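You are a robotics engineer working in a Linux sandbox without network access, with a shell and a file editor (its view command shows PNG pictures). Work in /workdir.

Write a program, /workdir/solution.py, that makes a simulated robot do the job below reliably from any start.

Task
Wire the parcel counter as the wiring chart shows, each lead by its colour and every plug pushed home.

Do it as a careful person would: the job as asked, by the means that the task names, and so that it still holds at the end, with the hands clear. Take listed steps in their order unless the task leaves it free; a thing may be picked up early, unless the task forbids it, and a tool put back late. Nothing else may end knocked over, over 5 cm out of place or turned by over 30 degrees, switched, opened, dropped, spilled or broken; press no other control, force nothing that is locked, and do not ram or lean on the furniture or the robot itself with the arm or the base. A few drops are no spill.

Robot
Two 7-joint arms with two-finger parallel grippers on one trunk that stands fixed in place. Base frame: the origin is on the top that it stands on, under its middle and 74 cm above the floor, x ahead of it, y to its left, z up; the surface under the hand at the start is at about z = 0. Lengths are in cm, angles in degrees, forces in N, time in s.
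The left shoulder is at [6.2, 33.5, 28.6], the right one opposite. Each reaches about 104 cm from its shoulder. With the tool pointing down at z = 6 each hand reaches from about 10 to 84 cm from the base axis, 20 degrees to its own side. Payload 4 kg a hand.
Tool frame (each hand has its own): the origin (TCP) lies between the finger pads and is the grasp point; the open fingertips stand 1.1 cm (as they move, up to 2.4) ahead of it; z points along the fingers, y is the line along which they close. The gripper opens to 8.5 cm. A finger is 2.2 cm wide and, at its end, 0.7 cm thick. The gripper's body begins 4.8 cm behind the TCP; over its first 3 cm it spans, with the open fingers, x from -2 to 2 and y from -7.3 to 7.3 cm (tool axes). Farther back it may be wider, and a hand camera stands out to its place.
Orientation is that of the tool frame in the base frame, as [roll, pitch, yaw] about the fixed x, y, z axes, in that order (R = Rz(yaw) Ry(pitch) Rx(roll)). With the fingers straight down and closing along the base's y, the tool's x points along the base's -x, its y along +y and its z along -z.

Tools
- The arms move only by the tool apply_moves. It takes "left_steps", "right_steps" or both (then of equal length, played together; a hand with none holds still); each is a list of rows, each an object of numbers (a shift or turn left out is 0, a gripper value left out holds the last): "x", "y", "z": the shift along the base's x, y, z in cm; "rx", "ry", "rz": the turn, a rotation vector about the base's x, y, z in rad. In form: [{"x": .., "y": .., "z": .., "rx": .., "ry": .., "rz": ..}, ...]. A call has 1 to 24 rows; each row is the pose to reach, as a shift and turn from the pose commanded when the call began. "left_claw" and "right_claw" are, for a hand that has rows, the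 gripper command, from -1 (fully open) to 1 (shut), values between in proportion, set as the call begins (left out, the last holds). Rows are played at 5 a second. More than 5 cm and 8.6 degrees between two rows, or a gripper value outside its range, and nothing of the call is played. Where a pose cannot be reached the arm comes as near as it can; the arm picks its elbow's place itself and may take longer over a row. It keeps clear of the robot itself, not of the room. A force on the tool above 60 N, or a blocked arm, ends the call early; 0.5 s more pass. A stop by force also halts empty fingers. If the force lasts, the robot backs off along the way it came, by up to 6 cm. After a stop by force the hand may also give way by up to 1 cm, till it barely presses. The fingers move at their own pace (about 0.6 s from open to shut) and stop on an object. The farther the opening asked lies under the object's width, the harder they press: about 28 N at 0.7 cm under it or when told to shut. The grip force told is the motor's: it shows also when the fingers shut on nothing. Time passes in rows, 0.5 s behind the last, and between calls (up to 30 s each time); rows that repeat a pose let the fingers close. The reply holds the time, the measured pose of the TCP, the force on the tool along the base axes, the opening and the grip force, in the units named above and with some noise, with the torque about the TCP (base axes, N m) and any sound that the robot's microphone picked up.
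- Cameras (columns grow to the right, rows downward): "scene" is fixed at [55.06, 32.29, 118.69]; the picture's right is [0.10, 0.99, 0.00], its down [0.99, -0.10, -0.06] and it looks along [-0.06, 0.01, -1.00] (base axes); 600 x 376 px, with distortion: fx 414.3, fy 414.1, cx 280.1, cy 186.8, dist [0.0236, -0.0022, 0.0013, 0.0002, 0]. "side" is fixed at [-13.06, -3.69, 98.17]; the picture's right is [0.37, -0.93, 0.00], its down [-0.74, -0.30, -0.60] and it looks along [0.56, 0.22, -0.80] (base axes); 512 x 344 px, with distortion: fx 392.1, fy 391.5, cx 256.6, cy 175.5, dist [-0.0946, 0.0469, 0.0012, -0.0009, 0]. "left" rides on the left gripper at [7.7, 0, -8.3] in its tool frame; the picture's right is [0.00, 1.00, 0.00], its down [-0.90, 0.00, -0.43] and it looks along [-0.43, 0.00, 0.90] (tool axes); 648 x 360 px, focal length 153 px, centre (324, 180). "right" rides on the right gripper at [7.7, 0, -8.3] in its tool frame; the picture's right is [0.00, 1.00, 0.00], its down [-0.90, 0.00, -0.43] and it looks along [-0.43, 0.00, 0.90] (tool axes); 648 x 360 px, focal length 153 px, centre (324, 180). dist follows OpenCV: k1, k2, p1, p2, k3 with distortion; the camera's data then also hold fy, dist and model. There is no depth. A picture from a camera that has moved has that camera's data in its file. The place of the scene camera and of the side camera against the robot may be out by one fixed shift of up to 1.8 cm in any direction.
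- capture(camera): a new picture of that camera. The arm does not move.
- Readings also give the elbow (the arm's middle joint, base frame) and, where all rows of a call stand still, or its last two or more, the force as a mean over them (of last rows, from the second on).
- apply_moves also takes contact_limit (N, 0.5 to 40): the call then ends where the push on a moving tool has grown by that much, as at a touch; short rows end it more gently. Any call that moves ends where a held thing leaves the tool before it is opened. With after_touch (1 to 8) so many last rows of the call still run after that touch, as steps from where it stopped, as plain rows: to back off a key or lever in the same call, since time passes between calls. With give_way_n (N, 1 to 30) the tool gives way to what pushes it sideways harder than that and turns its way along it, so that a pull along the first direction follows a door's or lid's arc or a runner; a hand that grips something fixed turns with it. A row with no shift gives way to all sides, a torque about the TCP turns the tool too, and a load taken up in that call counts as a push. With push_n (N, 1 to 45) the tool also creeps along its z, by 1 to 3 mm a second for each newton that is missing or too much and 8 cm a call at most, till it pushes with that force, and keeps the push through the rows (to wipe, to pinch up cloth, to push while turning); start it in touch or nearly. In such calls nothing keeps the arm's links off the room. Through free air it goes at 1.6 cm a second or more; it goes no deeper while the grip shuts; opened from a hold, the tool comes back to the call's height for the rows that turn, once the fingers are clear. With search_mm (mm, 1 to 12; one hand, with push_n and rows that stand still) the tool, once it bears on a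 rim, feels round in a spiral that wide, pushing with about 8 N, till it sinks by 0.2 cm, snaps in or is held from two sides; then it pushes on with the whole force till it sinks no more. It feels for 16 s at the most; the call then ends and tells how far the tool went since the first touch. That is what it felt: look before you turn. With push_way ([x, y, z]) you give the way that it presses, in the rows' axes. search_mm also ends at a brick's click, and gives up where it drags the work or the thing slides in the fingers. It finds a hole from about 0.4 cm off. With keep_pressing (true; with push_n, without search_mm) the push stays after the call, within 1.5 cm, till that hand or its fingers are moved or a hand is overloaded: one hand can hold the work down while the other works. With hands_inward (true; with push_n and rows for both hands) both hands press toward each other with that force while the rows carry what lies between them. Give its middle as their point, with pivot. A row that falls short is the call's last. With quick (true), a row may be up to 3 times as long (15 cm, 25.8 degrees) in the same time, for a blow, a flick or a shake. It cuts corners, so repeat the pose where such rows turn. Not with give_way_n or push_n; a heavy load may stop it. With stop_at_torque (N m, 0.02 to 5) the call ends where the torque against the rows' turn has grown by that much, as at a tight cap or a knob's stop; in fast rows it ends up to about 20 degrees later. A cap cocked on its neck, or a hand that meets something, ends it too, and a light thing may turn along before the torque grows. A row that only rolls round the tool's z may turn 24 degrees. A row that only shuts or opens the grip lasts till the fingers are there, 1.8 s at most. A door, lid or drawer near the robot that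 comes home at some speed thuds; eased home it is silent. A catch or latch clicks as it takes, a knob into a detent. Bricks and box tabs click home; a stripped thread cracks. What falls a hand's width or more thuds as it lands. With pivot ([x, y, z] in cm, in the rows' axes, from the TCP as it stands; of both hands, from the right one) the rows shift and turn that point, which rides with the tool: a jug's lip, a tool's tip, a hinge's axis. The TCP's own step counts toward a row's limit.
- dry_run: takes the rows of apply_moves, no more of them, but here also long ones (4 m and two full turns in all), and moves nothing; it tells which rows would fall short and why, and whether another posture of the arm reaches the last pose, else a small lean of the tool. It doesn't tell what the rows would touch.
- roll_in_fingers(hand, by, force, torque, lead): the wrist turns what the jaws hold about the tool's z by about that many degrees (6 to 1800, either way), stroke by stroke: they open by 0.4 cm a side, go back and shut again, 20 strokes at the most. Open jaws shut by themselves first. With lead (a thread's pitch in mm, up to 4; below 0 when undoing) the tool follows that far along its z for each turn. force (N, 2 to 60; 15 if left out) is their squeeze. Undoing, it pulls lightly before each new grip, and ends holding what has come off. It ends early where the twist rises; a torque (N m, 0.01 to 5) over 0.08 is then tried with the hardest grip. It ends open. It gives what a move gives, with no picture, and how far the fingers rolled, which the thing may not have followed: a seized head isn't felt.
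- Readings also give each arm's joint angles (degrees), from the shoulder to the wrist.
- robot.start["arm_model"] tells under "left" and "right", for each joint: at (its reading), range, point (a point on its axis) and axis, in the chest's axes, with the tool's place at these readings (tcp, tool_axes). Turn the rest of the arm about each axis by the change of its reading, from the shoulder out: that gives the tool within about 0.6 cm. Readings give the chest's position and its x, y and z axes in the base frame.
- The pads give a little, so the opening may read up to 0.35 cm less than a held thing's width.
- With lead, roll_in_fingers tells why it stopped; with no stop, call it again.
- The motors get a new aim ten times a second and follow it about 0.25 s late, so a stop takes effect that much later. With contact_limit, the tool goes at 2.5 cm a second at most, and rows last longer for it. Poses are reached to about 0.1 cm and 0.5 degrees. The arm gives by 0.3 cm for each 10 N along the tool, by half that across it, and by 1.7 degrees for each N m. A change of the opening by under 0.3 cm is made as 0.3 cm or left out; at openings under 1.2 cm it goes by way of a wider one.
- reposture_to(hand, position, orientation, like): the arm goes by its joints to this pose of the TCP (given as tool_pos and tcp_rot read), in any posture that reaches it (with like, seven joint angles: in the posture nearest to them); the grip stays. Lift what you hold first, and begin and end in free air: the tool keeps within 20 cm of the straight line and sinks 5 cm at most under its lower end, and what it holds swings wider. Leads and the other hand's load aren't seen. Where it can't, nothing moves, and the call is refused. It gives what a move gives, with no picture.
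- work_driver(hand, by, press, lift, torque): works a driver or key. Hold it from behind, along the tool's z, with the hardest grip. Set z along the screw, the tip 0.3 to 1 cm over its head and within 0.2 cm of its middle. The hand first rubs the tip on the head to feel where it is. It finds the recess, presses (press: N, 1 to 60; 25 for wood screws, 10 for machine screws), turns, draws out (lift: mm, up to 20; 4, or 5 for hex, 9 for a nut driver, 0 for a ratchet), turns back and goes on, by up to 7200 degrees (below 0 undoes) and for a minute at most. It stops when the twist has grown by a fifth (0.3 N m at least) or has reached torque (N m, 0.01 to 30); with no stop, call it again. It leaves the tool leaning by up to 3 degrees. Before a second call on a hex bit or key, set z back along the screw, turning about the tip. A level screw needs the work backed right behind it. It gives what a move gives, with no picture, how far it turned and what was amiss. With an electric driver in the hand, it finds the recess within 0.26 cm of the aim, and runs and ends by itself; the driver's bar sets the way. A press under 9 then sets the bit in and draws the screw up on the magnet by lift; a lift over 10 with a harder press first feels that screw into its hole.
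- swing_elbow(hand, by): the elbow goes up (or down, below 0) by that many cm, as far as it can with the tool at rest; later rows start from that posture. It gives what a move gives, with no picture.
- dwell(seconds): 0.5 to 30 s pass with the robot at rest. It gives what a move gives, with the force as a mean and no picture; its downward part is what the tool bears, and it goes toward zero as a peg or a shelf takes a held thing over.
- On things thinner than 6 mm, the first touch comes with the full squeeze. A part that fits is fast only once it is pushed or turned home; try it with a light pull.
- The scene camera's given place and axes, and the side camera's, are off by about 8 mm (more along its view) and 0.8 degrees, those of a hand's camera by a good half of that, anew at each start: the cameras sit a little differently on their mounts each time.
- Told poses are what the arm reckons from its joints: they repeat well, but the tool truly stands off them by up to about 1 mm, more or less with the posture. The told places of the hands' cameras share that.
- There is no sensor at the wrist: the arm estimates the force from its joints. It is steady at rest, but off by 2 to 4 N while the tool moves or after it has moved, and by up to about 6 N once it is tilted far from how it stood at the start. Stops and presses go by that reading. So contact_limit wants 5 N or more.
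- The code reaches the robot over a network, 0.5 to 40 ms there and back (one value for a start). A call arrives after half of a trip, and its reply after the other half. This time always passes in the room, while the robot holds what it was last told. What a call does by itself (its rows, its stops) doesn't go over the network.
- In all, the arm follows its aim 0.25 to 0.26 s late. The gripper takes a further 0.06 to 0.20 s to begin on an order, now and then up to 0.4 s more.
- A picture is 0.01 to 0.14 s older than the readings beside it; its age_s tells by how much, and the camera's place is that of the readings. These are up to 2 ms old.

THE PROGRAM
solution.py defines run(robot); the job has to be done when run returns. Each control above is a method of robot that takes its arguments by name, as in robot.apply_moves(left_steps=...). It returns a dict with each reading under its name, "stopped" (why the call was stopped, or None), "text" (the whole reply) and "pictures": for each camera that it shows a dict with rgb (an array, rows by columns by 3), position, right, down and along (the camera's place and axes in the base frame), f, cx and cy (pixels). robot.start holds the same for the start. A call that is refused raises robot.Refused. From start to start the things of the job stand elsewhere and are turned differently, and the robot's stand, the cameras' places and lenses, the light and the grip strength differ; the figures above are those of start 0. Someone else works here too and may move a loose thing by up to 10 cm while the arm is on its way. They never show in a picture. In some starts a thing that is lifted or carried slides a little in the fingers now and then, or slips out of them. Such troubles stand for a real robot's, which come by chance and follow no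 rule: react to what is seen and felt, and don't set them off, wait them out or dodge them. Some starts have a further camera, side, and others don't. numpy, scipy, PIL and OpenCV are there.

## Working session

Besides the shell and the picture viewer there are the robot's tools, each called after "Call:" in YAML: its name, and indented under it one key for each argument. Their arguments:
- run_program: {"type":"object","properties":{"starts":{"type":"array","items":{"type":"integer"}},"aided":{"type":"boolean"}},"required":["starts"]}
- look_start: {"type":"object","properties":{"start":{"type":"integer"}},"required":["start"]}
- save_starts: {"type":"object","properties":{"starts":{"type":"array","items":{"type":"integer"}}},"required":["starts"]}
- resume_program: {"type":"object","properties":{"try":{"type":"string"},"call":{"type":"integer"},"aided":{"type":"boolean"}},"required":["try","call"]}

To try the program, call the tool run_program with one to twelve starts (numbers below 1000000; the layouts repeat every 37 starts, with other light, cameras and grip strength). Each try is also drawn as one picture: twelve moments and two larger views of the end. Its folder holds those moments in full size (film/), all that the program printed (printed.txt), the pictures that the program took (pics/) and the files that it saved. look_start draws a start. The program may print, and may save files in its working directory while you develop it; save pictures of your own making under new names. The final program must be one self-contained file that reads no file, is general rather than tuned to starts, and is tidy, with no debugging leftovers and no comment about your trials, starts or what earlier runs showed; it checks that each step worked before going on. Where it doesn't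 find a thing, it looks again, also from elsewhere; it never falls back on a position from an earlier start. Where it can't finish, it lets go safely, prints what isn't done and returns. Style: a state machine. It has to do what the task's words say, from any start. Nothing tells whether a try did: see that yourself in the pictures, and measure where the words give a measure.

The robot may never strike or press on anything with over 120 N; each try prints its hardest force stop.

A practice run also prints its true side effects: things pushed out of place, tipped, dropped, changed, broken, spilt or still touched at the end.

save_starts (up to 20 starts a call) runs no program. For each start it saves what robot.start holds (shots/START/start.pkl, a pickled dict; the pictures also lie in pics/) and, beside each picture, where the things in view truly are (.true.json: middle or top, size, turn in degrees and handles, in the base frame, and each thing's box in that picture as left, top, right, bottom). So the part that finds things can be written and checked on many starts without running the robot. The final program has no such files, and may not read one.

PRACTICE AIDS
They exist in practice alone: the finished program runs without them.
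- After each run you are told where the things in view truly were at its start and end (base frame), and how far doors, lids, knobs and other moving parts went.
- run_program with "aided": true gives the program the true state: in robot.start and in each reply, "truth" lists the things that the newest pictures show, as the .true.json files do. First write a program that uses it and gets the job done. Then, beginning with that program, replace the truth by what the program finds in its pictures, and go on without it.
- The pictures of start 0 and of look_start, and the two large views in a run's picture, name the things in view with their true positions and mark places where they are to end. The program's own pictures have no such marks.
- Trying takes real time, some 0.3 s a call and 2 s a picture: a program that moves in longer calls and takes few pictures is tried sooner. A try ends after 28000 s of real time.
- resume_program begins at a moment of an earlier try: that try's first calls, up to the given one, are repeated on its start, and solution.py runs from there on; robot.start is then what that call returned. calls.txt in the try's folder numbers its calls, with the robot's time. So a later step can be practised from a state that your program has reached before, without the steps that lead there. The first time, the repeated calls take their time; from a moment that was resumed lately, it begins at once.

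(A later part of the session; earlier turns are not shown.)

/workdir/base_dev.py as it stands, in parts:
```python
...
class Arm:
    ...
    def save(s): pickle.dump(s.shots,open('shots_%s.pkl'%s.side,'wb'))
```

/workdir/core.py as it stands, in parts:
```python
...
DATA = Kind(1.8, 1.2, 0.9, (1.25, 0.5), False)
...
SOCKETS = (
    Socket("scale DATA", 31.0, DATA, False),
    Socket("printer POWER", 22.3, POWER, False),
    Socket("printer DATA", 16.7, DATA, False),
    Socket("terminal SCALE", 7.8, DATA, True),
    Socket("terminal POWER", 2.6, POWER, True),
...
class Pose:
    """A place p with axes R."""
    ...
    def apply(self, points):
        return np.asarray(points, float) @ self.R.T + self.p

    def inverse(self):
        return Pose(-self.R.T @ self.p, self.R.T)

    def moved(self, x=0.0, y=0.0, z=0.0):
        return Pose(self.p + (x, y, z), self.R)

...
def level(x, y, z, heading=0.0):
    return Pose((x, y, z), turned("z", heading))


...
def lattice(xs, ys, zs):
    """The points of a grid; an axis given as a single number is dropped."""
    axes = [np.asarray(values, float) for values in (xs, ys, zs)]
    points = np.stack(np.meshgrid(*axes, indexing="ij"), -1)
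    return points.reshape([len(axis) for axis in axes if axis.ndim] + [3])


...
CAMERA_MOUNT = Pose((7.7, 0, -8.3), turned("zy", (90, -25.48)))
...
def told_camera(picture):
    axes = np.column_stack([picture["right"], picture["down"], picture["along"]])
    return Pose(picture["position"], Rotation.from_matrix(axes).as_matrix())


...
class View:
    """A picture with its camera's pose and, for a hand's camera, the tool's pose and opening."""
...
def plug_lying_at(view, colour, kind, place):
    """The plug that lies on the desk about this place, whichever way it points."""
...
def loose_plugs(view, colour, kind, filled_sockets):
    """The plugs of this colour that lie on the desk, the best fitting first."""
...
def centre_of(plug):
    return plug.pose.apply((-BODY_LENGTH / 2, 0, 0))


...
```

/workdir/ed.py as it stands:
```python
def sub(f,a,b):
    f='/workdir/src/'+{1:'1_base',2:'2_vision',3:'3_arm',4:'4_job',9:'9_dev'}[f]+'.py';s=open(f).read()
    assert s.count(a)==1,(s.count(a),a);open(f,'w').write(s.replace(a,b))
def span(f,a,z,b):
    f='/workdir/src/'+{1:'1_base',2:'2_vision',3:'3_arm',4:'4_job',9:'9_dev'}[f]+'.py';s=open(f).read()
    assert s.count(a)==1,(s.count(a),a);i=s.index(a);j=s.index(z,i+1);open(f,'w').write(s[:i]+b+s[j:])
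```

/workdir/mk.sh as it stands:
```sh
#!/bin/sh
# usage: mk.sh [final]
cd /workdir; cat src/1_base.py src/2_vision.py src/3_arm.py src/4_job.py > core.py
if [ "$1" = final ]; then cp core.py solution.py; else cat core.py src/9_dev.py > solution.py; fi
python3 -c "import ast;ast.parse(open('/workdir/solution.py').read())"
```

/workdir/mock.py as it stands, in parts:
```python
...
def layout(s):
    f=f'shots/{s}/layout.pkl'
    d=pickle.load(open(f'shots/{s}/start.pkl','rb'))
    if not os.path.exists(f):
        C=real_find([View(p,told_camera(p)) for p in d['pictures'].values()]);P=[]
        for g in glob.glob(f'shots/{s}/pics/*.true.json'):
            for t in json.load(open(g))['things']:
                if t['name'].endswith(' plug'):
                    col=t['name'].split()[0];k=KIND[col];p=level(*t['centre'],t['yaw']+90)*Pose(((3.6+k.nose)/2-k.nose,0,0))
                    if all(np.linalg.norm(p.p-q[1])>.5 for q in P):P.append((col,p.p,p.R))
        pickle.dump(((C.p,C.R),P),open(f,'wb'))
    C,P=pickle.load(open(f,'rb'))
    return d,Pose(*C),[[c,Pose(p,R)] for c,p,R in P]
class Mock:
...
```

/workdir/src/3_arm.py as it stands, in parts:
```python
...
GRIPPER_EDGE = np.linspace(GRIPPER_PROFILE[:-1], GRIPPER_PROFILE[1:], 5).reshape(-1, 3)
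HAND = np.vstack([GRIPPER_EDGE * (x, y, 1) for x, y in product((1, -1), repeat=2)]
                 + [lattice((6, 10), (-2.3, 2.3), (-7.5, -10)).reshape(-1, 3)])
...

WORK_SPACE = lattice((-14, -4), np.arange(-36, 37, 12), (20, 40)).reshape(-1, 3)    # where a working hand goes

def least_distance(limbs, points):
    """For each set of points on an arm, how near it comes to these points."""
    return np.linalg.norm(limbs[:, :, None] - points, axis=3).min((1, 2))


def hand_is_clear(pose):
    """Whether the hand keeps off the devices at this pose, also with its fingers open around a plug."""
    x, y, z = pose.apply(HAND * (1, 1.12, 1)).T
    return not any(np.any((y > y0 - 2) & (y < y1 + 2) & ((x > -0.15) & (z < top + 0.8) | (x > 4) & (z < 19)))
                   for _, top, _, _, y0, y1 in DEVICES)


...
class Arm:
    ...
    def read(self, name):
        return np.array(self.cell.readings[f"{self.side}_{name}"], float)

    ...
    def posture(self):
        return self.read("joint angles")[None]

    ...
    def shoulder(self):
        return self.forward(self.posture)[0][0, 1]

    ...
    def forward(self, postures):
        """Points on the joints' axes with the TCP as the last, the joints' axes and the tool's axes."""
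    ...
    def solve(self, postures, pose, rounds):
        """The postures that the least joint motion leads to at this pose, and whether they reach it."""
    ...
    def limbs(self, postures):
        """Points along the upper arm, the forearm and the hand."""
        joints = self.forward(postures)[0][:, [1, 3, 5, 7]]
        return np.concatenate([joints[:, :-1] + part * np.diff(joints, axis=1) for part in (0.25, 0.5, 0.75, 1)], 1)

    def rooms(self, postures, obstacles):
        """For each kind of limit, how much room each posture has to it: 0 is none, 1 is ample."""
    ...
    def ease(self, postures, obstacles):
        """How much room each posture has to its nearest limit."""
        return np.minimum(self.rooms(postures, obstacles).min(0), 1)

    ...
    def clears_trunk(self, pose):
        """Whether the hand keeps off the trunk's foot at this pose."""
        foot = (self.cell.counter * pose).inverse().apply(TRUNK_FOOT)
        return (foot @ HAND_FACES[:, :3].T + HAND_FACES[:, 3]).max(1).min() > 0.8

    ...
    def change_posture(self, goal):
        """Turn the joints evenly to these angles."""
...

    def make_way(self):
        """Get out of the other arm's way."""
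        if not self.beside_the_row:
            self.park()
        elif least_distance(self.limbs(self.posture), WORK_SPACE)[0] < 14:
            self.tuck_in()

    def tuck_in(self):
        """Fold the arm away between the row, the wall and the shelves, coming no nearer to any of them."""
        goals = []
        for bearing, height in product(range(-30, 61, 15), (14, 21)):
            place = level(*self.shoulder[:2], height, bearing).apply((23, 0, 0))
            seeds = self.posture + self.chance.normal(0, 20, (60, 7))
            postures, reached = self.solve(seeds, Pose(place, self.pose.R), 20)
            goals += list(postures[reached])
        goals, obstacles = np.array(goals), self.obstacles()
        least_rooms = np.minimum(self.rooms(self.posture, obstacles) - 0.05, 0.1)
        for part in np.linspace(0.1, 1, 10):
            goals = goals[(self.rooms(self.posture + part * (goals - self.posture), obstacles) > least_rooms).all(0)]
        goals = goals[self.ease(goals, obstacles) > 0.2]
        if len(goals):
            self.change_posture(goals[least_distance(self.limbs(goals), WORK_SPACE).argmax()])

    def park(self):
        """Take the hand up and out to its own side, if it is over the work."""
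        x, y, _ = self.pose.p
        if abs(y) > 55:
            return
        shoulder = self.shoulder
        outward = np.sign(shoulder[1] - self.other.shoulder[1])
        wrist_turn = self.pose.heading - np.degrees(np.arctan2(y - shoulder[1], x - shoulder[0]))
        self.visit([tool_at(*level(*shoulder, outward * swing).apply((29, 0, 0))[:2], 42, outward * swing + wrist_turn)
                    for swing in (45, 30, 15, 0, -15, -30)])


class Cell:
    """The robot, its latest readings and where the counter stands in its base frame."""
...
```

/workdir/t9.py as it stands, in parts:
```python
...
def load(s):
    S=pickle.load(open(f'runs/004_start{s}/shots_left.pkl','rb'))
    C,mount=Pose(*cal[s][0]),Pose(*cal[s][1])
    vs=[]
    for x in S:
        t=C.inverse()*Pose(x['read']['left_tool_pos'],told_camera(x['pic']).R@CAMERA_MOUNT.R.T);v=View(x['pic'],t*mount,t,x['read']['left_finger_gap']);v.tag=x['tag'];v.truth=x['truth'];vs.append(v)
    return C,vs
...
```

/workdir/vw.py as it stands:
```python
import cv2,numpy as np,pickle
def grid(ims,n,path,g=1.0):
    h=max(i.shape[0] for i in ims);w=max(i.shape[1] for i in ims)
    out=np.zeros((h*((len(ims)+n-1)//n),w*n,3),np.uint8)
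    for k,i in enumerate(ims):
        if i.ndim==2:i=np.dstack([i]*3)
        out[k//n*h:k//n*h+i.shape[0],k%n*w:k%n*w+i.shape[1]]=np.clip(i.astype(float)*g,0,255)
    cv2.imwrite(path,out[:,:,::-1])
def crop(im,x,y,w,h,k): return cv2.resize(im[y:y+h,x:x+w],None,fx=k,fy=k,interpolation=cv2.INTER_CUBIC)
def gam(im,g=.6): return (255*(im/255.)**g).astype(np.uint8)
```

```bash
cd /workdir && cat > e1.py <<'E'
from ed import *
span(3,'HAND = np.vstack([GRIPPER_EDGE','WORK_SPACE =','''HAND_PARTS = (np.vstack([GRIPPER_EDGE * (x, y, 1) for x, y in product((1, -1), repeat=2)]),
              lattice((3, 10.3), (-2.4, 2.4), (-7.2, -12)).reshape(-1, 3))
HAND = np.vstack(HAND_PARTS)
HAND_FACES = [ConvexHull(part).equations for part in HAND_PARTS]

''')
sub(3,'''        return (foot @ HAND_FACES[:, :3].T + HAND_FACES[:, 3]).max(1).min() > 0.8''','''        return all((foot @ faces[:, :3].T + faces[:, 3]).max(1).min() > 0.8 for faces in HAND_FACES)''')
s=open('mock.py').read()
s=s.replace('''    return d,Pose(*C),[[c,Pose(p,R)] for c,p,R in P]''','''    C=Pose(*C);k=0
    if C.heading<-20:
        k=round((C.p[0]+C.p[1]-86.3)/7.07);T=level(58.3+3.535*k,28+3.535*k,0,-45);k=float(os.environ.get('K',0))*3.535
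        if np.linalg.norm(T.p-C.p)>3.3 or abs(C.heading+45)>4.1:print('ROUGH',s,C.p,C.heading)
        C=T.moved(k,k)
    return d,C,[[c,Pose(p,R).moved(k,k)] for c,p,R in P]''')
open('mock.py','w').write(s)
E
python3 e1.py; ./mk.sh; (python3 mock.py 18 2090 1128 2053 2016 2011 > m1.txt & K=-1 python3 mock.py 18 2090 1128 2053 2016 2011 > m2.txt; wait); cat m1.txt m2.txt
```

```text
18 [44. 14.] -45 {'dry': 78, 'move': 151, 'rep': 22, 'pic': 78} t324 cpu9 L:calibr o0 e1.00* | sv6 | L:choose o0 e1.00* | L:go_ove9 o34 e0.88* | raked | L:go_ove8 o0 e0.84* | L:go_ove9 o4 e0.47* | L:go_ove7 o3 e0.62 | L:go_ove6 o2 e0.61 | L:go_ove4 o2 e0.62 | L:go_ove1 o0 e1.00* | L:check_7 o0 e1.00* | Every plug is home.
2090 [44. 14.] -45 {'dry': 63, 'move': 147, 'pic': 78, 'rep': 7} t281 cpu8 synth | L:survey o1 e1.00* | sv6 | L:go_ove9 o34 e0.83* | raked | L:go_ove9 o4 e0.62* | L:go_ove8 o2 e0.98 | L:go_ove6 o3 e0.99 | Every plug is home.
1128 [44. 14.] -45 {'rep': 32, 'dry': 78, 'move': 151, 'pic': 78} t336 cpu9 L:survey o1 e1.00* | sv6 | L:go_ove8 o2 e0.64 | L:go_ove7 o0 e1.00* | L:go_ove9 o34 e0.75* | raked | L:choose9 o0 e1.00* | L:go_ove9 o3 e1.00 | L:go_ove6 o3 e1.00 | L:choose6 o0 e1.00* | L:go_ove5 o0 e1.00* | L:check_9 o0 e1.00* | Every plug is home.
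2053 [44. 14.] -45 {'rep': 33, 'dry': 79, 'move': 152, 'pic': 78} t341 cpu9 L:survey o1 e1.00* | sv6 | L:go_ove8 o2 e0.65 | L:go_ove7 o0 e1.00* | L:go_ove9 o34 e0.82* | raked | L:choose9 o0 e1.00* | L:go_ove9 o3 e1.00* | L:go_ove6 o3 e1.00 | L:choose6 o0 e1.00* | L:go_ove5 o0 e1.00* | L:check_9 o0 e1.00* | Every plug is home.
2016 [44. 14.] -45 {'dry': 75, 'move': 151, 'rep': 26, 'pic': 78} t329 cpu9 L:calibr o0 e1.00* | sv6 | L:choose o0 e0.95* | L:go_ove9 o34 e0.86* | raked | L:go_ove8 o0 e0.87* | L:go_ove9 o3 e0.71 | L:go_ove6 o3 e1.00 | L:choose6 o0 e1.00* | L:go_ove5 o0 e1.00* | L:check_9 o2 e1.00* | Every plug is home.
2011 [55. 24.] -45 {'rep': 31, 'dry': 85, 'move': 155, 'pic': 78} t338 cpu7 L:survey o1 e0.72* | L:survey o1 e1.00* | L:survey o0 e1.00* | sv6 | L:go_ove9 o3 e1.00* | L:go_ove8 o3 e1.00 | L:choose8 o0 e1.00* | L:go_ove7 o0 e0.70* | L:go_ove4 o6 e0.61 | L:go_ove2 o2 e0.60 | L:inspec3 o0 e1.00* | L:check_9 o0 e1.00* | Every plug is home.
18 [41. 10.] -45 {'rep': 15, 'dry': 181, 'move': 171, 'pic': 100} t346 cpu20 L:calibr o0 e1.00* | L:survey o1 e1.00* | sv6 | plan_grip: no way was found to take the orange plug | L:go_ove8 o45 e1.00 | raked | L:go_ove9 o89 e1.00 | raked | L:choose9 o0 e1.00* | plan_grip: no way was found to take the orange plug | L:go_ove8 o2 e0.81 | plan_grip: no way was found to take the orange plug | L:go_ove6 o2 e0.61 | plan_grip: no way was found to take the orange plug | plan_grip: no way was found to take the orange plug | plan_grip: no way was found to take the orange plug | plan_grip: no way was found to take the orange plug | plan_grip: no way was found to take the orange plug | plan_grip: no way was found to take the orange plug | plan_grip: no way was found to take the orange plug | plan_grip: no way was found to take the orange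 plug | plan_grip: no way was found to take the orange plug | plan_grip: no way was found to take the orange plug | L:choose9 o0 e1.00* | L:ch
2090 [41. 10.] -45 {'rep': 51, 'dry': 77, 'move': 165, 'pic': 82} t396 cpu9 synth | L:survey o1 e1.00* | L:survey o0 e1.00* | L:survey o0 e1.00* | sv6 | L:choose o0 e1.00* | plan_grip: no way was found to take the orange plug | L:go_ove8 o5 e0.78* | raked | L:choose8 o0 e1.00* | L:go_ove9 o6 e0.96* | raked | L:choose9 o0 e1.00* | L:go_ove9 o6 e0.45 | L:choose8 o0 e1.00* | L:go_ove6 o2 e0.63 | L:choose6 o0 e1.00* | L:check_7 o0 e1.00* | L:check_9 o2 e1.00* | Every plug is home.
1128 [41. 10.] -45 {'rep': 30, 'dry': 75, 'move': 161, 'pic': 82} t356 cpu6 L:survey o1 e1.00* | L:survey o0 e1.00* | sv6 | plan_grip: no way was found to take the orange plug | L:go_ove8 o5 e0.75* | raked | L:go_ove9 o6 e0.67 | raked | L:go_ove9 o6 e0.49* | L:go_ove6 o2 e0.61 | L:choose6 o0 e1.00* | L:check_7 o0 e1.00* | Every plug is home.
2053 [41. 10.] -45 {'rep': 33, 'dry': 77, 'move': 162, 'pic': 82} t364 cpu8 L:survey o1 e1.00* | L:survey o0 e1.00* | sv6 | plan_grip: no way was found to take the orange plug | L:go_ove8 o5 e0.75* | raked | L:go_ove9 o6 e0.67 | raked | L:go_ove9 o6 e0.49* | L:go_ove6 o2 e0.61 | L:choose6 o0 e1.00* | L:check_7 o0 e1.00* | L:check_9 o2 e1.00* | Every plug is home.
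2016 [41. 10.] -45 {'rep': 20, 'dry': 162, 'move': 171, 'pic': 100} t355 cpu19 L:calibr o0 e1.00* | L:survey o1 e1.00* | sv6 | plan_grip: no way was found to take the orange plug | L:go_ove8 o45 e1.00 | raked | L:go_ove9 o89 e1.00 | raked | L:choose9 o0 e1.00* | plan_grip: no way was found to take the orange plug | L:go_ove8 o2 e0.83 | plan_grip: no way was found to take the orange plug | L:go_ove6 o2 e0.61 | plan_grip: no way was found to take the orange plug | plan_grip: no way was found to take the orange plug | plan_grip: no way was found to take the orange plug | plan_grip: no way was found to take the orange plug | plan_grip: no way was found to take the orange plug | plan_grip: no way was found to take the orange plug | plan_grip: no way was found to take the orange plug | plan_grip: no way was found to take the orange plug | plan_grip: no way was found to take the orange plug | plan_grip: no way was found to take the orange plug | L:choose9 o0 e1.00* | L:ch
2011 [51. 21.] -45 {'rep': 27, 'dry': 81, 'move': 155, 'pic': 78} t332 cpu7 L:survey o1 e0.72* | L:survey o0 e1.00* | sv6 | L:inspec9 o0 e1.00* | L:go_ove9 o2 e0.79* | L:go_ove8 o2 e0.65 | L:go_ove7 o2 e0.86 | L:choose7 o0 e1.00* | L:go_ove4 o0 e1.00* | L:go_ove2 o0 e1.00* | L:go_ove6 o3 e1.00 | L:check_9 o0 e1.00* | Every plug is home.
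```

```bash
cd /workdir && cat > e1.py <<'E'
from ed import *
span(3,'    def make_way(self):','    def park(self):','''    def make_way(self):
        """Get out of the other arm's way."""
        if self.beside_the_row:
            self.tuck_in()
        else:
            self.park()

    def tuck_in(self):
        """Fold the arm away between the row, the wall and the shelves, if it is close to the work."""
        distance = least_distance(self.limbs(self.posture), WORK_SPACE)[0]
        if distance > 17:
            return
        goals = np.empty((0, 7))
        for bearing, reach, height in product(range(-30, 71, 10), (20, 23), (14, 21)):
            pose = Pose(level(*self.shoulder[:2], height, bearing).apply((reach, 0, 0)), self.pose.R)
            postures, reached = self.solve(self.posture + self.chance.normal(0, 25, (60, 7)), pose, 20)
            goals = np.vstack([goals, postures[reached & hand_is_clear(pose)]])
        obstacles = self.obstacles()
        least_rooms = np.minimum(self.rooms(self.posture, obstacles) - 0.1, 0.1)
        safe = self.ease(goals, obstacles) > 0.1
        for passing in np.linspace(self.posture, goals, 10):
            safe &= (self.rooms(passing, obstacles) > least_rooms).all(0)
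        gains = safe * (least_distance(self.limbs(goals), WORK_SPACE) - distance)
        if gains.max(initial=0) > 1.5:
            self.change_posture(goals[gains.argmax()])

''')
E
python3 e1.py; ./mk.sh; cat > t38.py <<'E'
import sys
from mock import *
for n in map(int,sys.argv[1:]):
  for rough in (0,1):
    m=Mock(n);c=Cell(m);c.counter=Pose(*pickle.load(open(f'shots/{n}/layout.pkl','rb'))[0]) if rough else m.C
    a=c.arms[1];d=least_distance(a.limbs(a.posture),WORK_SPACE);q=a.posture[0];t=time.time()
    a.make_way()
    P=a.forward(a.posture)[0][0]
    print(n,'sh',P[1].round(),'el',P[3].round(),'tcp',P[7].round(),'dq',(a.posture[0]-q).round(),'ease %.2f'%a.ease(a.posture,a.obstacles())[0],'d',d,least_distance(a.limbs(a.posture),WORK_SPACE),round(time.time()-t,1))
E
python3 t38.py 18 2016 2090 1128 1131 2011 2053; K=-1 python3 t38.py 18 2016 1128 | awk 'NR%2'
```

```text
18 sh [  6. -60.  29.] el [  3. -38.  64.] tcp [ 26. -49.  14.] dq [-12.   4.  -5.  25.  -5. -24.  23.] ease 0.14 d [14.68] [16.59] 1.4
18 sh [  5. -60.  29.] el [  1. -39.  64.] tcp [ 23. -50.  14.] dq [ -6.   5.   2.  29.  -3. -25.  24.] ease 0.20 d [14.58] [16.56] 0.9
2016 sh [  6. -60.  29.] el [ -2. -36.  62.] tcp [ 29. -38.  24.] dq [0. 0. 0. 0. 0. 0. 0.] ease -2.68 d [14.74] [14.74] 0.9
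2016 sh [  6. -60.  29.] el [  5. -36.  63.] tcp [ 25. -53.  14.] dq [-16.   2.   3.  29.  -5. -23.  37.] ease 0.16 d [14.35] [16.33] 1.2
2090 sh [  6. -60.  29.] el [ -2. -36.  62.] tcp [ 29. -38.  24.] dq [0. 0. 0. 0. 0. 0. 0.] ease -2.68 d [14.73] [14.73] 1.2
2090 sh [  5. -59.  29.] el [ 19. -26.  49.] tcp [ 25. -56.  14.] dq [-36. -24.  20.  30. -13.   5.  73.] ease 0.55 d [14.06] [17.34] 0.9
1128 sh [  6. -60.  29.] el [  1. -39.  65.] tcp [ 23. -50.  14.] dq [ -1.  20. -11.  29.   7. -40.   8.] ease 0.10 d [9.8] [17.1] 1.0
1128 sh [  3. -59.  29.] el [ 25. -33.  53.] tcp [ 23. -63.  14.] dq [-49.  -5.   5.  29.  -3. -14.  74.] ease 0.12 d [8.99] [20.76] 1.2
1131 sh [  6. -71.  29.] el [-11. -56.  64.] tcp [ 17. -51.  21.] dq [ 7. 12. 26. 51. 12. 29. 42.] ease 0.19 d [8.63] [25.78] 1.5
1131 sh [  5. -70.  29.] el [-14. -58.  64.] tcp [ 15. -53.  21.] dq [16. 12. 34. 55. 15. 30. 42.] ease 0.18 d [8.55] [25.13] 1.3
2011 sh [  6. -75.  29.] el [-10. -58.  64.] tcp [ 16. -58.  14.] dq [-2. 11. 14. 64.  4. 44. 53.] ease 0.15 d [10.] [27.2] 1.2
2011 sh [  9. -75.  29.] el [-12. -61.  62.] tcp [ 16. -53.  21.] dq [13.  8. 26. 52. 10. 27. 39.] ease 0.56 d [11.54] [26.78] 1.0
2053 sh [  6. -60.  29.] el [  1. -39.  65.] tcp [ 23. -50.  14.] dq [ -1.  20. -11.  29.   7. -40.   8.] ease 0.10 d [9.79] [17.1] 0.9
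2053 sh [  7. -60.  29.] el [ -2. -38.  64.] tcp [ 22. -47.  14.] dq [ 10.  17.  -9.  29.   5. -37.   1.] ease 0.41 d [10.57] [15.87] 1.0
18 sh [  6. -55.  29.] el [ -2. -36.  65.] tcp [ 26. -44.  21.] dq [  4.   7.  12.  17.   7. -12.  12.] ease 0.12 d [10.84] [13.22] 1.1
2016 sh [  6. -55.  29.] el [ -2. -36.  65.] tcp [ 26. -44.  21.] dq [  4.   7.  12.  17.   7. -12.  12.] ease 0.12 d [10.9] [13.27] 1.0
1128 sh [  6. -55.  29.] el [ 14. -16.  42.] tcp [ 26. -44.  21.] dq [-23. -20.  25.  17.   2.  18.  49.] ease 0.32 d [7.35] [14.43] 0.7
```

```bash
cd /workdir && cat > e1.py <<'E'
from ed import *
sub(3,'''        for bearing, reach, height in product(range(-30, 71, 10), (20, 23), (14, 21)):
            pose = Pose(level(*self.shoulder[:2], height, bearing).apply((reach, 0, 0)), self.pose.R)
            postures, reached = self.solve(self.posture + self.chance.normal(0, 25, (60, 7)), pose, 20)
            goals = np.vstack([goals, postures[reached & hand_is_clear(pose)]])
''','''        for bearing, height in product(range(10, 71, 10), (14, 17, 21)):
            pose = Pose(level(*self.shoulder[:2], height, bearing).apply((23, 0, 0)), self.pose.R)
            postures, reached = self.solve(self.posture + self.chance.normal(0, 25, (100, 7)), pose, 20)
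            elbow_off_the_chart = self.forward(postures)[0][:, 3, 0] < 8
            goals = np.vstack([goals, postures[reached & elbow_off_the_chart & hand_is_clear(pose)]])
''')
E
python3 e1.py; ./mk.sh; python3 t38.py 18 2016 2090 1128 1131 2011 2053; ls runs/020_start1113/pics | tail -40 | tr '\n' ' '; cat runs/020_start1113/printed.txt | tail -20
```

```text
18 sh [  6. -60.  29.] el [  3. -38.  64.] tcp [ 26. -49.  14.] dq [-12.   4.  -6.  25.  -5. -25.  23.] ease 0.13 d [14.68] [16.64] 0.8
18 sh [  5. -60.  29.] el [  3. -38.  64.] tcp [ 25. -49.  14.] dq [-11.   4.  -6.  25.  -5. -25.  23.] ease 0.15 d [14.58] [16.51] 0.5
2016 sh [  6. -60.  29.] el [  3. -38.  64.] tcp [ 26. -49.  14.] dq [-12.   4.  -5.  25.  -5. -24.  23.] ease 0.15 d [14.74] [16.56] 0.5
2016 sh [  6. -60.  29.] el [  3. -37.  64.] tcp [ 26. -48.  14.] dq [-11.   4.  -6.  25.  -5. -24.  22.] ease 0.13 d [14.35] [16.28] 0.6
2090 sh [  6. -60.  29.] el [  3. -38.  64.] tcp [ 26. -49.  14.] dq [-12.   4.  -5.  25.  -5. -24.  23.] ease 0.16 d [14.73] [16.56] 0.8
2090 sh [  5. -60.  29.] el [  3. -37.  64.] tcp [ 25. -48.  14.] dq [ -8.   4.  -6.  25.  -5. -25.  20.] ease 0.15 d [14.06] [15.97] 0.8
1128 sh [  6. -60.  29.] el [  3. -38.  64.] tcp [ 26. -49.  14.] dq [ -7.  18. -18.  25.   5. -38.   8.] ease 0.11 d [9.8] [16.75] 0.8
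1128 sh [  3. -60.  29.] el [  1. -38.  65.] tcp [ 23. -48.  14.] dq [ -4.  20. -19.  25.   6. -40.   2.] ease 0.13 d [8.99] [15.78] 0.6
1131 sh [  6. -71.  29.] el [-11. -56.  64.] tcp [ 17. -51.  21.] dq [ 7. 12. 26. 51. 12. 29. 43.] ease 0.21 d [8.63] [25.78] 0.8
1131 sh [  5. -70.  29.] el [-13. -55.  64.] tcp [ 16. -50.  21.] dq [ 7. 10. 26. 51. 11. 28. 43.] ease 0.31 d [8.55] [24.71] 1.0
2011 sh [  6. -75.  29.] el [-10. -59.  64.] tcp [ 17. -56.  17.] dq [-0. 12. 15. 57.  8. 38. 46.] ease 0.18 d [10.] [27.55] 1.0
2011 sh [  9. -75.  29.] el [-13. -60.  61.] tcp [ 16. -53.  21.] dq [12.  6. 27. 52.  9. 25. 41.] ease 0.72 d [11.54] [26.78] 0.9
2053 sh [  6. -60.  29.] el [  3. -38.  64.] tcp [ 26. -49.  14.] dq [ -7.  18. -18.  25.   5. -38.   8.] ease 0.11 d [9.79] [16.76] 0.6
2053 sh [  7. -60.  29.] el [ -2. -39.  64.] tcp [ 24. -45.  17.] dq [ 11.  18.  -8.  21.   9. -31.  -6.] ease 0.24 d [10.57] [15.92] 0.6
387_left.json 387_left.png 390_left.json 390_left.png 393_left.json 393_left.png 396_left.json 396_left.png 400_left.json 400_left.png 404_left.json 404_left.png 408_left.json 408_left.png 411_left.json 411_left.png 415_left.json 415_left.png 418_left.json 418_left.png 421_left.json 421_left.png 429_left.json 429_left.png 432_left.json 432_left.png 435_left.json 435_left.png 438_left.json 438_left.png 441_left.json 441_left.png 444_left.json 444_left.png 448_left.json 448_left.png 451_left.json 451_left.png 454_left.json 454_left.png No loose green plug was found for printer DATA.
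The plug of printer DATA is not home.
No loose green plug was found for printer DATA.
The plug of printer DATA is not home.
No loose green plug was found for printer DATA.
The plug of printer DATA is not home.
grip_plug: stopped in row 8 (left hand): the force on the tool changed by as much as was asked; the commanded pose now lies on the row's line, as far along as the tool got
Not done, no plug is home in: printer DATA
```

```bash
cd /workdir && ls runs/020_start1113/pics/*.png | xargs -n1 basename | cut -c1-3 | tr '\n' ' '; python3 - <<'E'
import json,glob,numpy as np
from core import *
C=level(58.3,28,0,-45).inverse()
for f in sorted(glob.glob('runs/020_start1113/pics/*left.json'))[45:]:
    j=json.load(open(f));c=C*told_camera(j)*CAMERA_MOUNT.inverse();print(f[-13:-10],c.p.round().astype(int),round(c.heading),end=' | ')
E
```

```text
000 000 000 000 006 008 011 013 015 018 020 022 025 028 033 036 039 042 046 051 054 073 075 083 086 090 114 124 129 132 141 144 148 153 155 162 166 171 184 187 193 204 207 212 215 221 224 228 233 235 242 245 248 253 257 263 266 280 292 294 301 305 308 321 324 329 331 337 341 344 347 350 353 356 359 362 365 368 371 374 378 381 384 387 390 393 396 400 404 408 411 415 418 421 429 432 435 438 441 444 448 451 454 233 [-8 20  3] 7 | 235 [-4 22  5] 0 | 242 [-2 22 10] 0 | 245 [-8 15 20] 0 | 248 [-11  31   8] -3 | 253 [-12  31   3] -3 | 257 [-4  8  5] 0 | 263 [-2  8 11] 0 | 266 [-8 15 20] 0 | 280 [-12  32   8] 73 | 292 [-11  34   3] 75 | 294 [-5 31  5] 0 | 301 [-3 31 11] 0 | 305 [-8 15 20] 0 | 308 [-9  2  8] 78 | 321 [-8 14 20] 0 | 324 [-7 15  8] 5 | 329 [-7 15  3] 7 | 331 [-4  3  5] 0 | 337 [-2  2 10] 0 | 341 [-8 13 20] 0 | 344 [-8 27 20] 0 | 347 [-8 -1 20] 0 | 350 [-16  13  28] 0 | 353 [-5 13 14] 0 | 356 [-2 17 10] 0 | 359 [-4 17  9] 0 | 362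 [-2 -3 10] 0 | 365 [-8 13 20] 0 | 368 [-8 27 20] 0 | 371 [-8 -1 20] 0 | 374 [-16  13  28] 0 | 378 [-5 13 14] 0 | 381 [-2 17 10] 0 | 384 [-4 17  9] 0 | 387 [-2 -3 10] 0 | 390 [-8 13 20] 0 | 393 [-8 27 20] 0 | 396 [-8 -1 20] 0 | 400 [-16  13  28] 0 | 404 [-5 13 14] 0 | 408 [-2 17 10] 0 | 411 [-4 17  9] 0 | 415 [-2 -3 10] 0 | 418 [-8 13 20] 0 | 421 [-22   9   8] 96 | 429 [-2  8 10] 0 | 432 [-2  3 10] 0 | 435 [-2 -3 10] 0 | 438 [-2 -8 10] 0 | 441 [ -2 -17  10] 0 | 444 [ -2 -24  10] 0 | 448 [ -2 -34  10] 0 | 451 [-2 22 10] 0 | 454 [-2 31 10] 0 | 
```

```bash
cd /workdir && python3 - <<'E'
from PIL import Image
import json,numpy as np
from core import *
C=level(58.3,28,0,-45).inverse()
W=Image.new('RGB',(648*3,360*2))
for i,k in enumerate((308,321,341,350,418,421)):
    f=f'runs/020_start1113/pics/{k}_left.';im=Image.open(f+'png').convert('RGB');W.paste(im,(648*(i%3),360*(i//3)))
    j=json.load(open(f+'json'));j['rgb']=np.array(im);c=C*told_camera(j);v=View(j,c,c*CAMERA_MOUNT.inverse(),3)
    p=plug_lying_at(v,'green',DATA,np.array([-22,9,0.6]))
    print(k,[(centre_of(q).round(1),round(q.fit,2)) for q in loose_plugs(v,'green',DATA,[s for s in SOCKETS if s.name!='printer DATA'])],centre_of(p).round(1),round(p.pose.heading),p.fit)
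W.save('v/a.png')
E
```

```text
308 [(array([-9.6,  2.2,  0.6]), np.float64(0.86))] [-22.9   8.1   0.6] 180 0.0
321 [] [-22.4   8.3   0.6] 82 0.4411764705882353
341 [] [-22.5   8.3   0.6] 82 0.4264705882352941
350 [] [-21.8   9.2   0.6] -168 0.3783783783783784
418 [] [-22.7   8.4   0.6] 96 0.5072463768115942
421 [] [-22.9   8.9   0.6] 16 0.36
```

View /workdir/v/a.png

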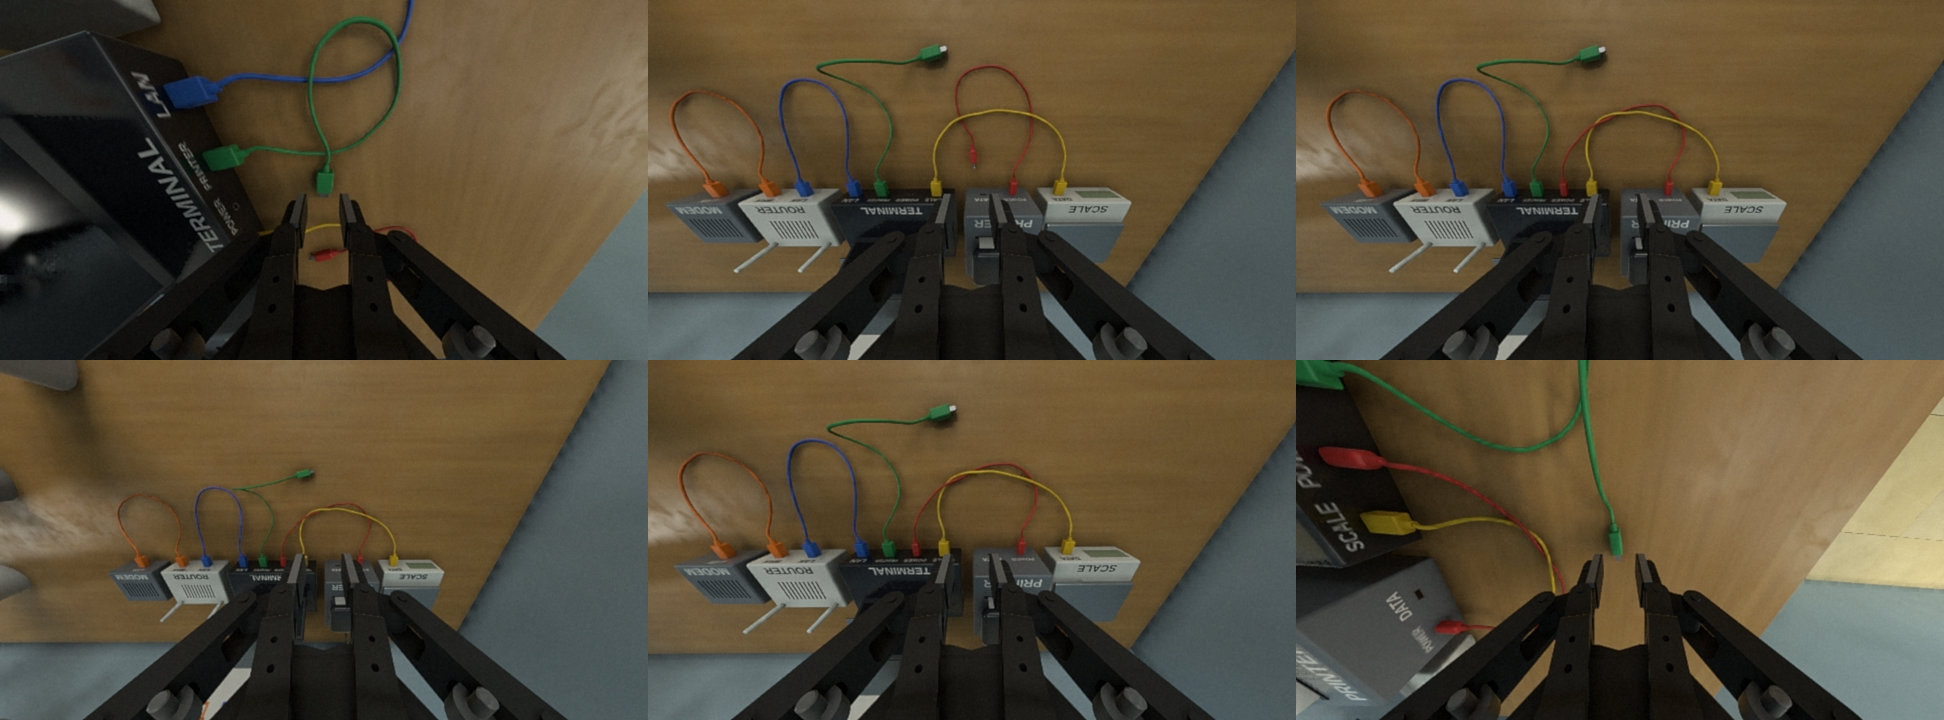

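```bash
cd /workdir && python3 - <<'E'
from PIL import Image,ImageDraw
W=Image.new('RGB',(648*3,300*3))
for i,k in enumerate((51,124,166,184,187,207,215,221,224)):
    f=f'runs/020_start1113/pics/{k:03d}_left.';im=Image.open(f+'png').convert('RGB');ImageDraw.Draw(im).text((5,5),str(k));W.paste(im.crop((0,0,648,300)),(648*(i%3),300*(i//3)))
W.save('v/a.png')
E
```

```text
(no output)
```

View /workdir/v/a.png

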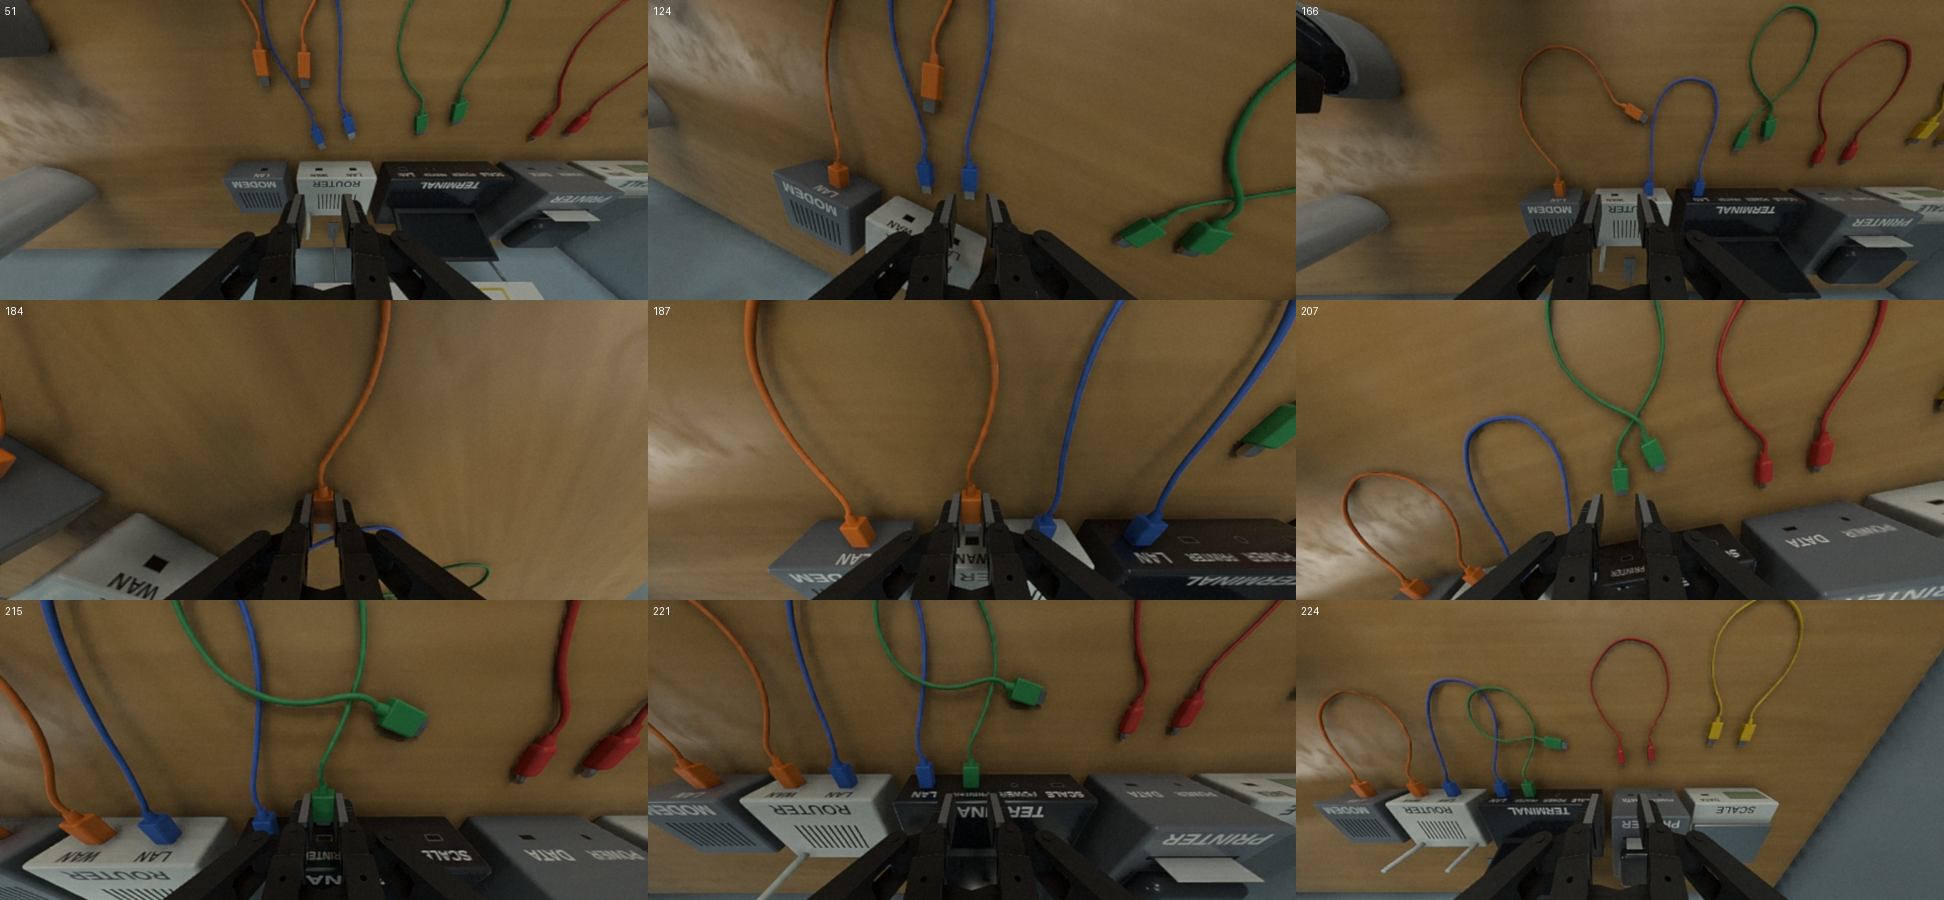

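```bash
cd /workdir && cat lg.py seq.py sh.py; python3 - <<'E'
import pickle
L=pickle.load(open('runs/021_start1143/log.pkl','rb'))
print(*[n[:80] for n in L['notes'][:14]],sep='\n')
print([(i,e['state'][:5],e['job']['socket']) for i,e in enumerate(L['log']) if e['name']=='capture'][40:90])
E
```

```text
from core import *
from vw import *
import pickle,sys,glob,json,os
np.set_printoptions(precision=2,suppress=True,linewidth=190)
KIND=dict(yellow=DATA,red=POWER,green=DATA,blue=LAN,orange=LAN)
NAMES=dict(y='yellow',r='red',g='green',b='blue',o='orange');WIRING=[NAMES[c] for c in 'yrgyrgbboo']
def true_plugs(C,truth):
    out=[]
    for t in truth or []:
        if t['name'].endswith(' plug'):
            col=t['name'].split()[0];k=KIND[col]
            p=level(*t['centre'],t['yaw']+90)*Pose(((3.6+k.nose)/2-k.nose,0,0))
            out.append(Plug(col,k,C.inverse()*p,t.get('tilt')))
    return out
class Log:
    def __init__(s,n):
        s.dir=glob.glob('runs/'+(n.replace('_','_start') if '_' in n else n+'*'))[0];d=pickle.load(open(s.dir+'/log.pkl','rb'));s.start,s.log,s.notes=d['start'],d['log'],d['notes']
        s.pics=sorted([p for p in glob.glob(s.dir+'/pics/*.png') if '/000_' not in p],key=lambda p:int(os.path.basename(p).split('_')[0]));r=s.start;k=0
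        for i,e in enumerate(s.log):
            e['i']=i;e['before']=r
            if e['name']=='capture':e['pic']=s.pics[k] if k<len(s.pics) else None;k+=1
            elif 'reply' in e and e['name']!='dry_run':r=e['reply']
            e['read']=r
    def tool(s,i,key='read'):
        e=s.log[i];j=e['job'];return Pose(*j['counter']).inverse()*Pose(e[key][j['side']+'_tool_pos'],turned('xyz',e[key][j['side']+'_tcp_rot']))
    def force(s,i,key='read'):
        e=s.log[i];j=e['job'];return j['counter'][1].T@e[key][j['side']+'_contact_force']
    def view(s,i):
        e=s.log[i];j=e['job'];side=j['side'];C=Pose(*j['counter']);p=dict(e['reply']['pictures'][side]);p['rgb']=cv2.imread(e['pic'])[:,:,::-1]
        tool=Pose(s.tool(i).p,C.R.T@told_camera(p).R@CAMERA_MOUNT.R.T);v=View(p,tool*Pose(*j['mount']),tool,e['read'][side+'_finger_gap']);v.truth=true_plugs(C,e['reply'].get('truth'));return v
    def caps(s,state): return [i for i,e in enumerate(s.log) if e['name']=='capture' and e['state']==state]
    def show(s,a,b):
        for e in s.log[a:b]:
            if e['name']=='dry_run':
                if 'every row' not in e.get('reply',{}).get('text',''):print(e['i'],'dry',e.get('refused') or e['reply']['text'][:170])
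                continue
            i=e['i'];j=e['job'];t=s.tool(i);r=e['read'];sd=j['side']
            print(i,sd[0],e['state'],j['socket'],e['name'][:5],{k:(len(v) if 'steps' in k else round(v,2) if isinstance(v,float) else v) for k,v in e['args'].items() if k not in('position','orientation','like','hand','camera','push_way')},
              *(() if e['name']=='capture' else (t.p,'h%.0f'%t.heading,'F',s.force(i).round(),r[sd+'_finger_gap'],r['stopped'] or '',e.get('refused',''),[l for l in r['text'].splitlines() if l.startswith('heard')] or '')))
if __name__=='__main__':
    L=Log(sys.argv[1])
    if len(sys.argv)>2:L.show(int(sys.argv[2]),int(sys.argv[3]))
    else:
        d={}
        for n in L.notes:a,b=n.split(' ',1);d.setdefault(b[:130] if 'File' not in b else b,[]).append(a.strip('[]'))
        print('==',sys.argv[1]);print('\n'.join('[%s%s] %s'%(','.join(v[:5]),'..%d'%len(v)*(len(v)>5),k) for k,v in d.items()))
from lg import *
# seq.py RUN[:ytop[:a-b]] : overview before each inspected plug
ims=[]
for a in sys.argv[1:]:
    r,*o=a.split(':');L=Log(r);c=L.caps('choose_plug');c=sorted({max(k for k in c if k<i) for i in L.caps('inspect_plug')})
    sock=lambda i:next((e['job']['socket'] for e in L.log[i:] if e['state']=='inspect_plug'),None)
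    if o:c=[i for i in c if str(sock(i)) in o[0]]
    if o[1:]:c=eval('c[%s]'%o[1].replace('-',':'))
    for i in c:
        n=sock(i);v=L.view(i);g=lattice(np.arange(1,-27,-.125),np.arange(0,-45,-.125)+(41 if n<6 else 2),.8)
        im=np.ascontiguousarray(gam(v.rectify(v.rgb,g),.7));cv2.putText(im,'%s:%d>%s'%(r,i,n),(3,218),0,.45,(255,255,255));ims.append(im)
if os.path.exists('v/a.png'):os.remove('v/a.png')
grid(ims,4,'v/a.png')
from lg import *
import os
# sh.py run:i[:x,y,w,h,k] ...
ims=[];Ls={};box=None
for a in sys.argv[2:]:
    p=a.split(':');L=Ls.setdefault(p[0],None) or Log(p[0]);Ls[p[0]]=L
    if len(p)>2:box=[int(x) for x in p[2].split(',')]
    for i in p[1].split(','):
        im=cv2.imread(L.log[int(i)]['pic'])[:,:,::-1];im=np.ascontiguousarray(gam(crop(im,*box) if box else im,.75));cv2.putText(im,p[0]+':'+i,(3,12),0,.45,(255,255,255));ims.append(im)
if os.path.exists('v/a.png'):os.remove('v/a.png')
grid(ims,int(sys.argv[1]),'v/a.png')
[254] ~shift_plug 4 aside
[304] The plug of terminal POWER is not home.
[312] No snap at terminal POWER.
[318] The plug of terminal POWER is not home.
[326] No snap at terminal POWER.
[368] The plug of scale DATA is not home.
[368] grip_in_socket: no grip was found for the plug in scale DATA
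[375] The plug of scale DATA is not home.
[375] grip_in_socket: no grip was found for the plug in scale DATA
[382] The plug of scale DATA is not home.
[382] grip_in_socket: no grip was found for the plug in scale DATA
[389] The plug of scale DATA is not home.
[389] grip_in_socket: no grip was found for the plug in scale DATA
[396] The plug of scale DATA is not home.
[(175, 'check', 1), (178, 'choos', 1), (181, 'inspe', 5), (186, 'grip_', 5), (188, 'aim_p', 5), (194, 'check', 5), (197, 'choos', 5), (200, 'inspe', 3), (205, 'grip_', 3), (207, 'aim_p', 3), (213, 'check', 3), (216, 'choos', 3), (224, 'inspe', 0), (231, 'grip_', 0), (233, 'aim_p', 0), (242, 'check', 0), (245, 'choos', 0), (248, 'inspe', 4), (260, 'choos', 4), (263, 'inspe', 2), (268, 'grip_', 2), (270, 'aim_p', 2), (277, 'check', 2), (280, 'choos', 2), (284, 'choos', 2), (287, 'inspe', 4), (292, 'grip_', 4), (294, 'aim_p', 4), (300, 'check', 4), (303, 'check', 4), (308, 'grip_', 4), (314, 'check', 4), (317, 'check', 4), (322, 'grip_', 4), (328, 'check', 4), (329, 'check', 4), (333, 'check', 5), (336, 'check', 6), (339, 'check', 7), (342, 'check', 8), (351, 'check', 9), (354, 'check', 3), (357, 'check', 2), (360, 'check', 1), (363, 'check', 0), (367, 'check', 0), (370, 'check', 0), (374, 'check', 0), (377, 'check', 0), (381, 'check', 0)]
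```

```bash
cd /workdir && python3 sh.py 3 021_1143:197,216,245,260,280,294,329,354,363:0,0,648,270,1
```

```text
(no output)
```

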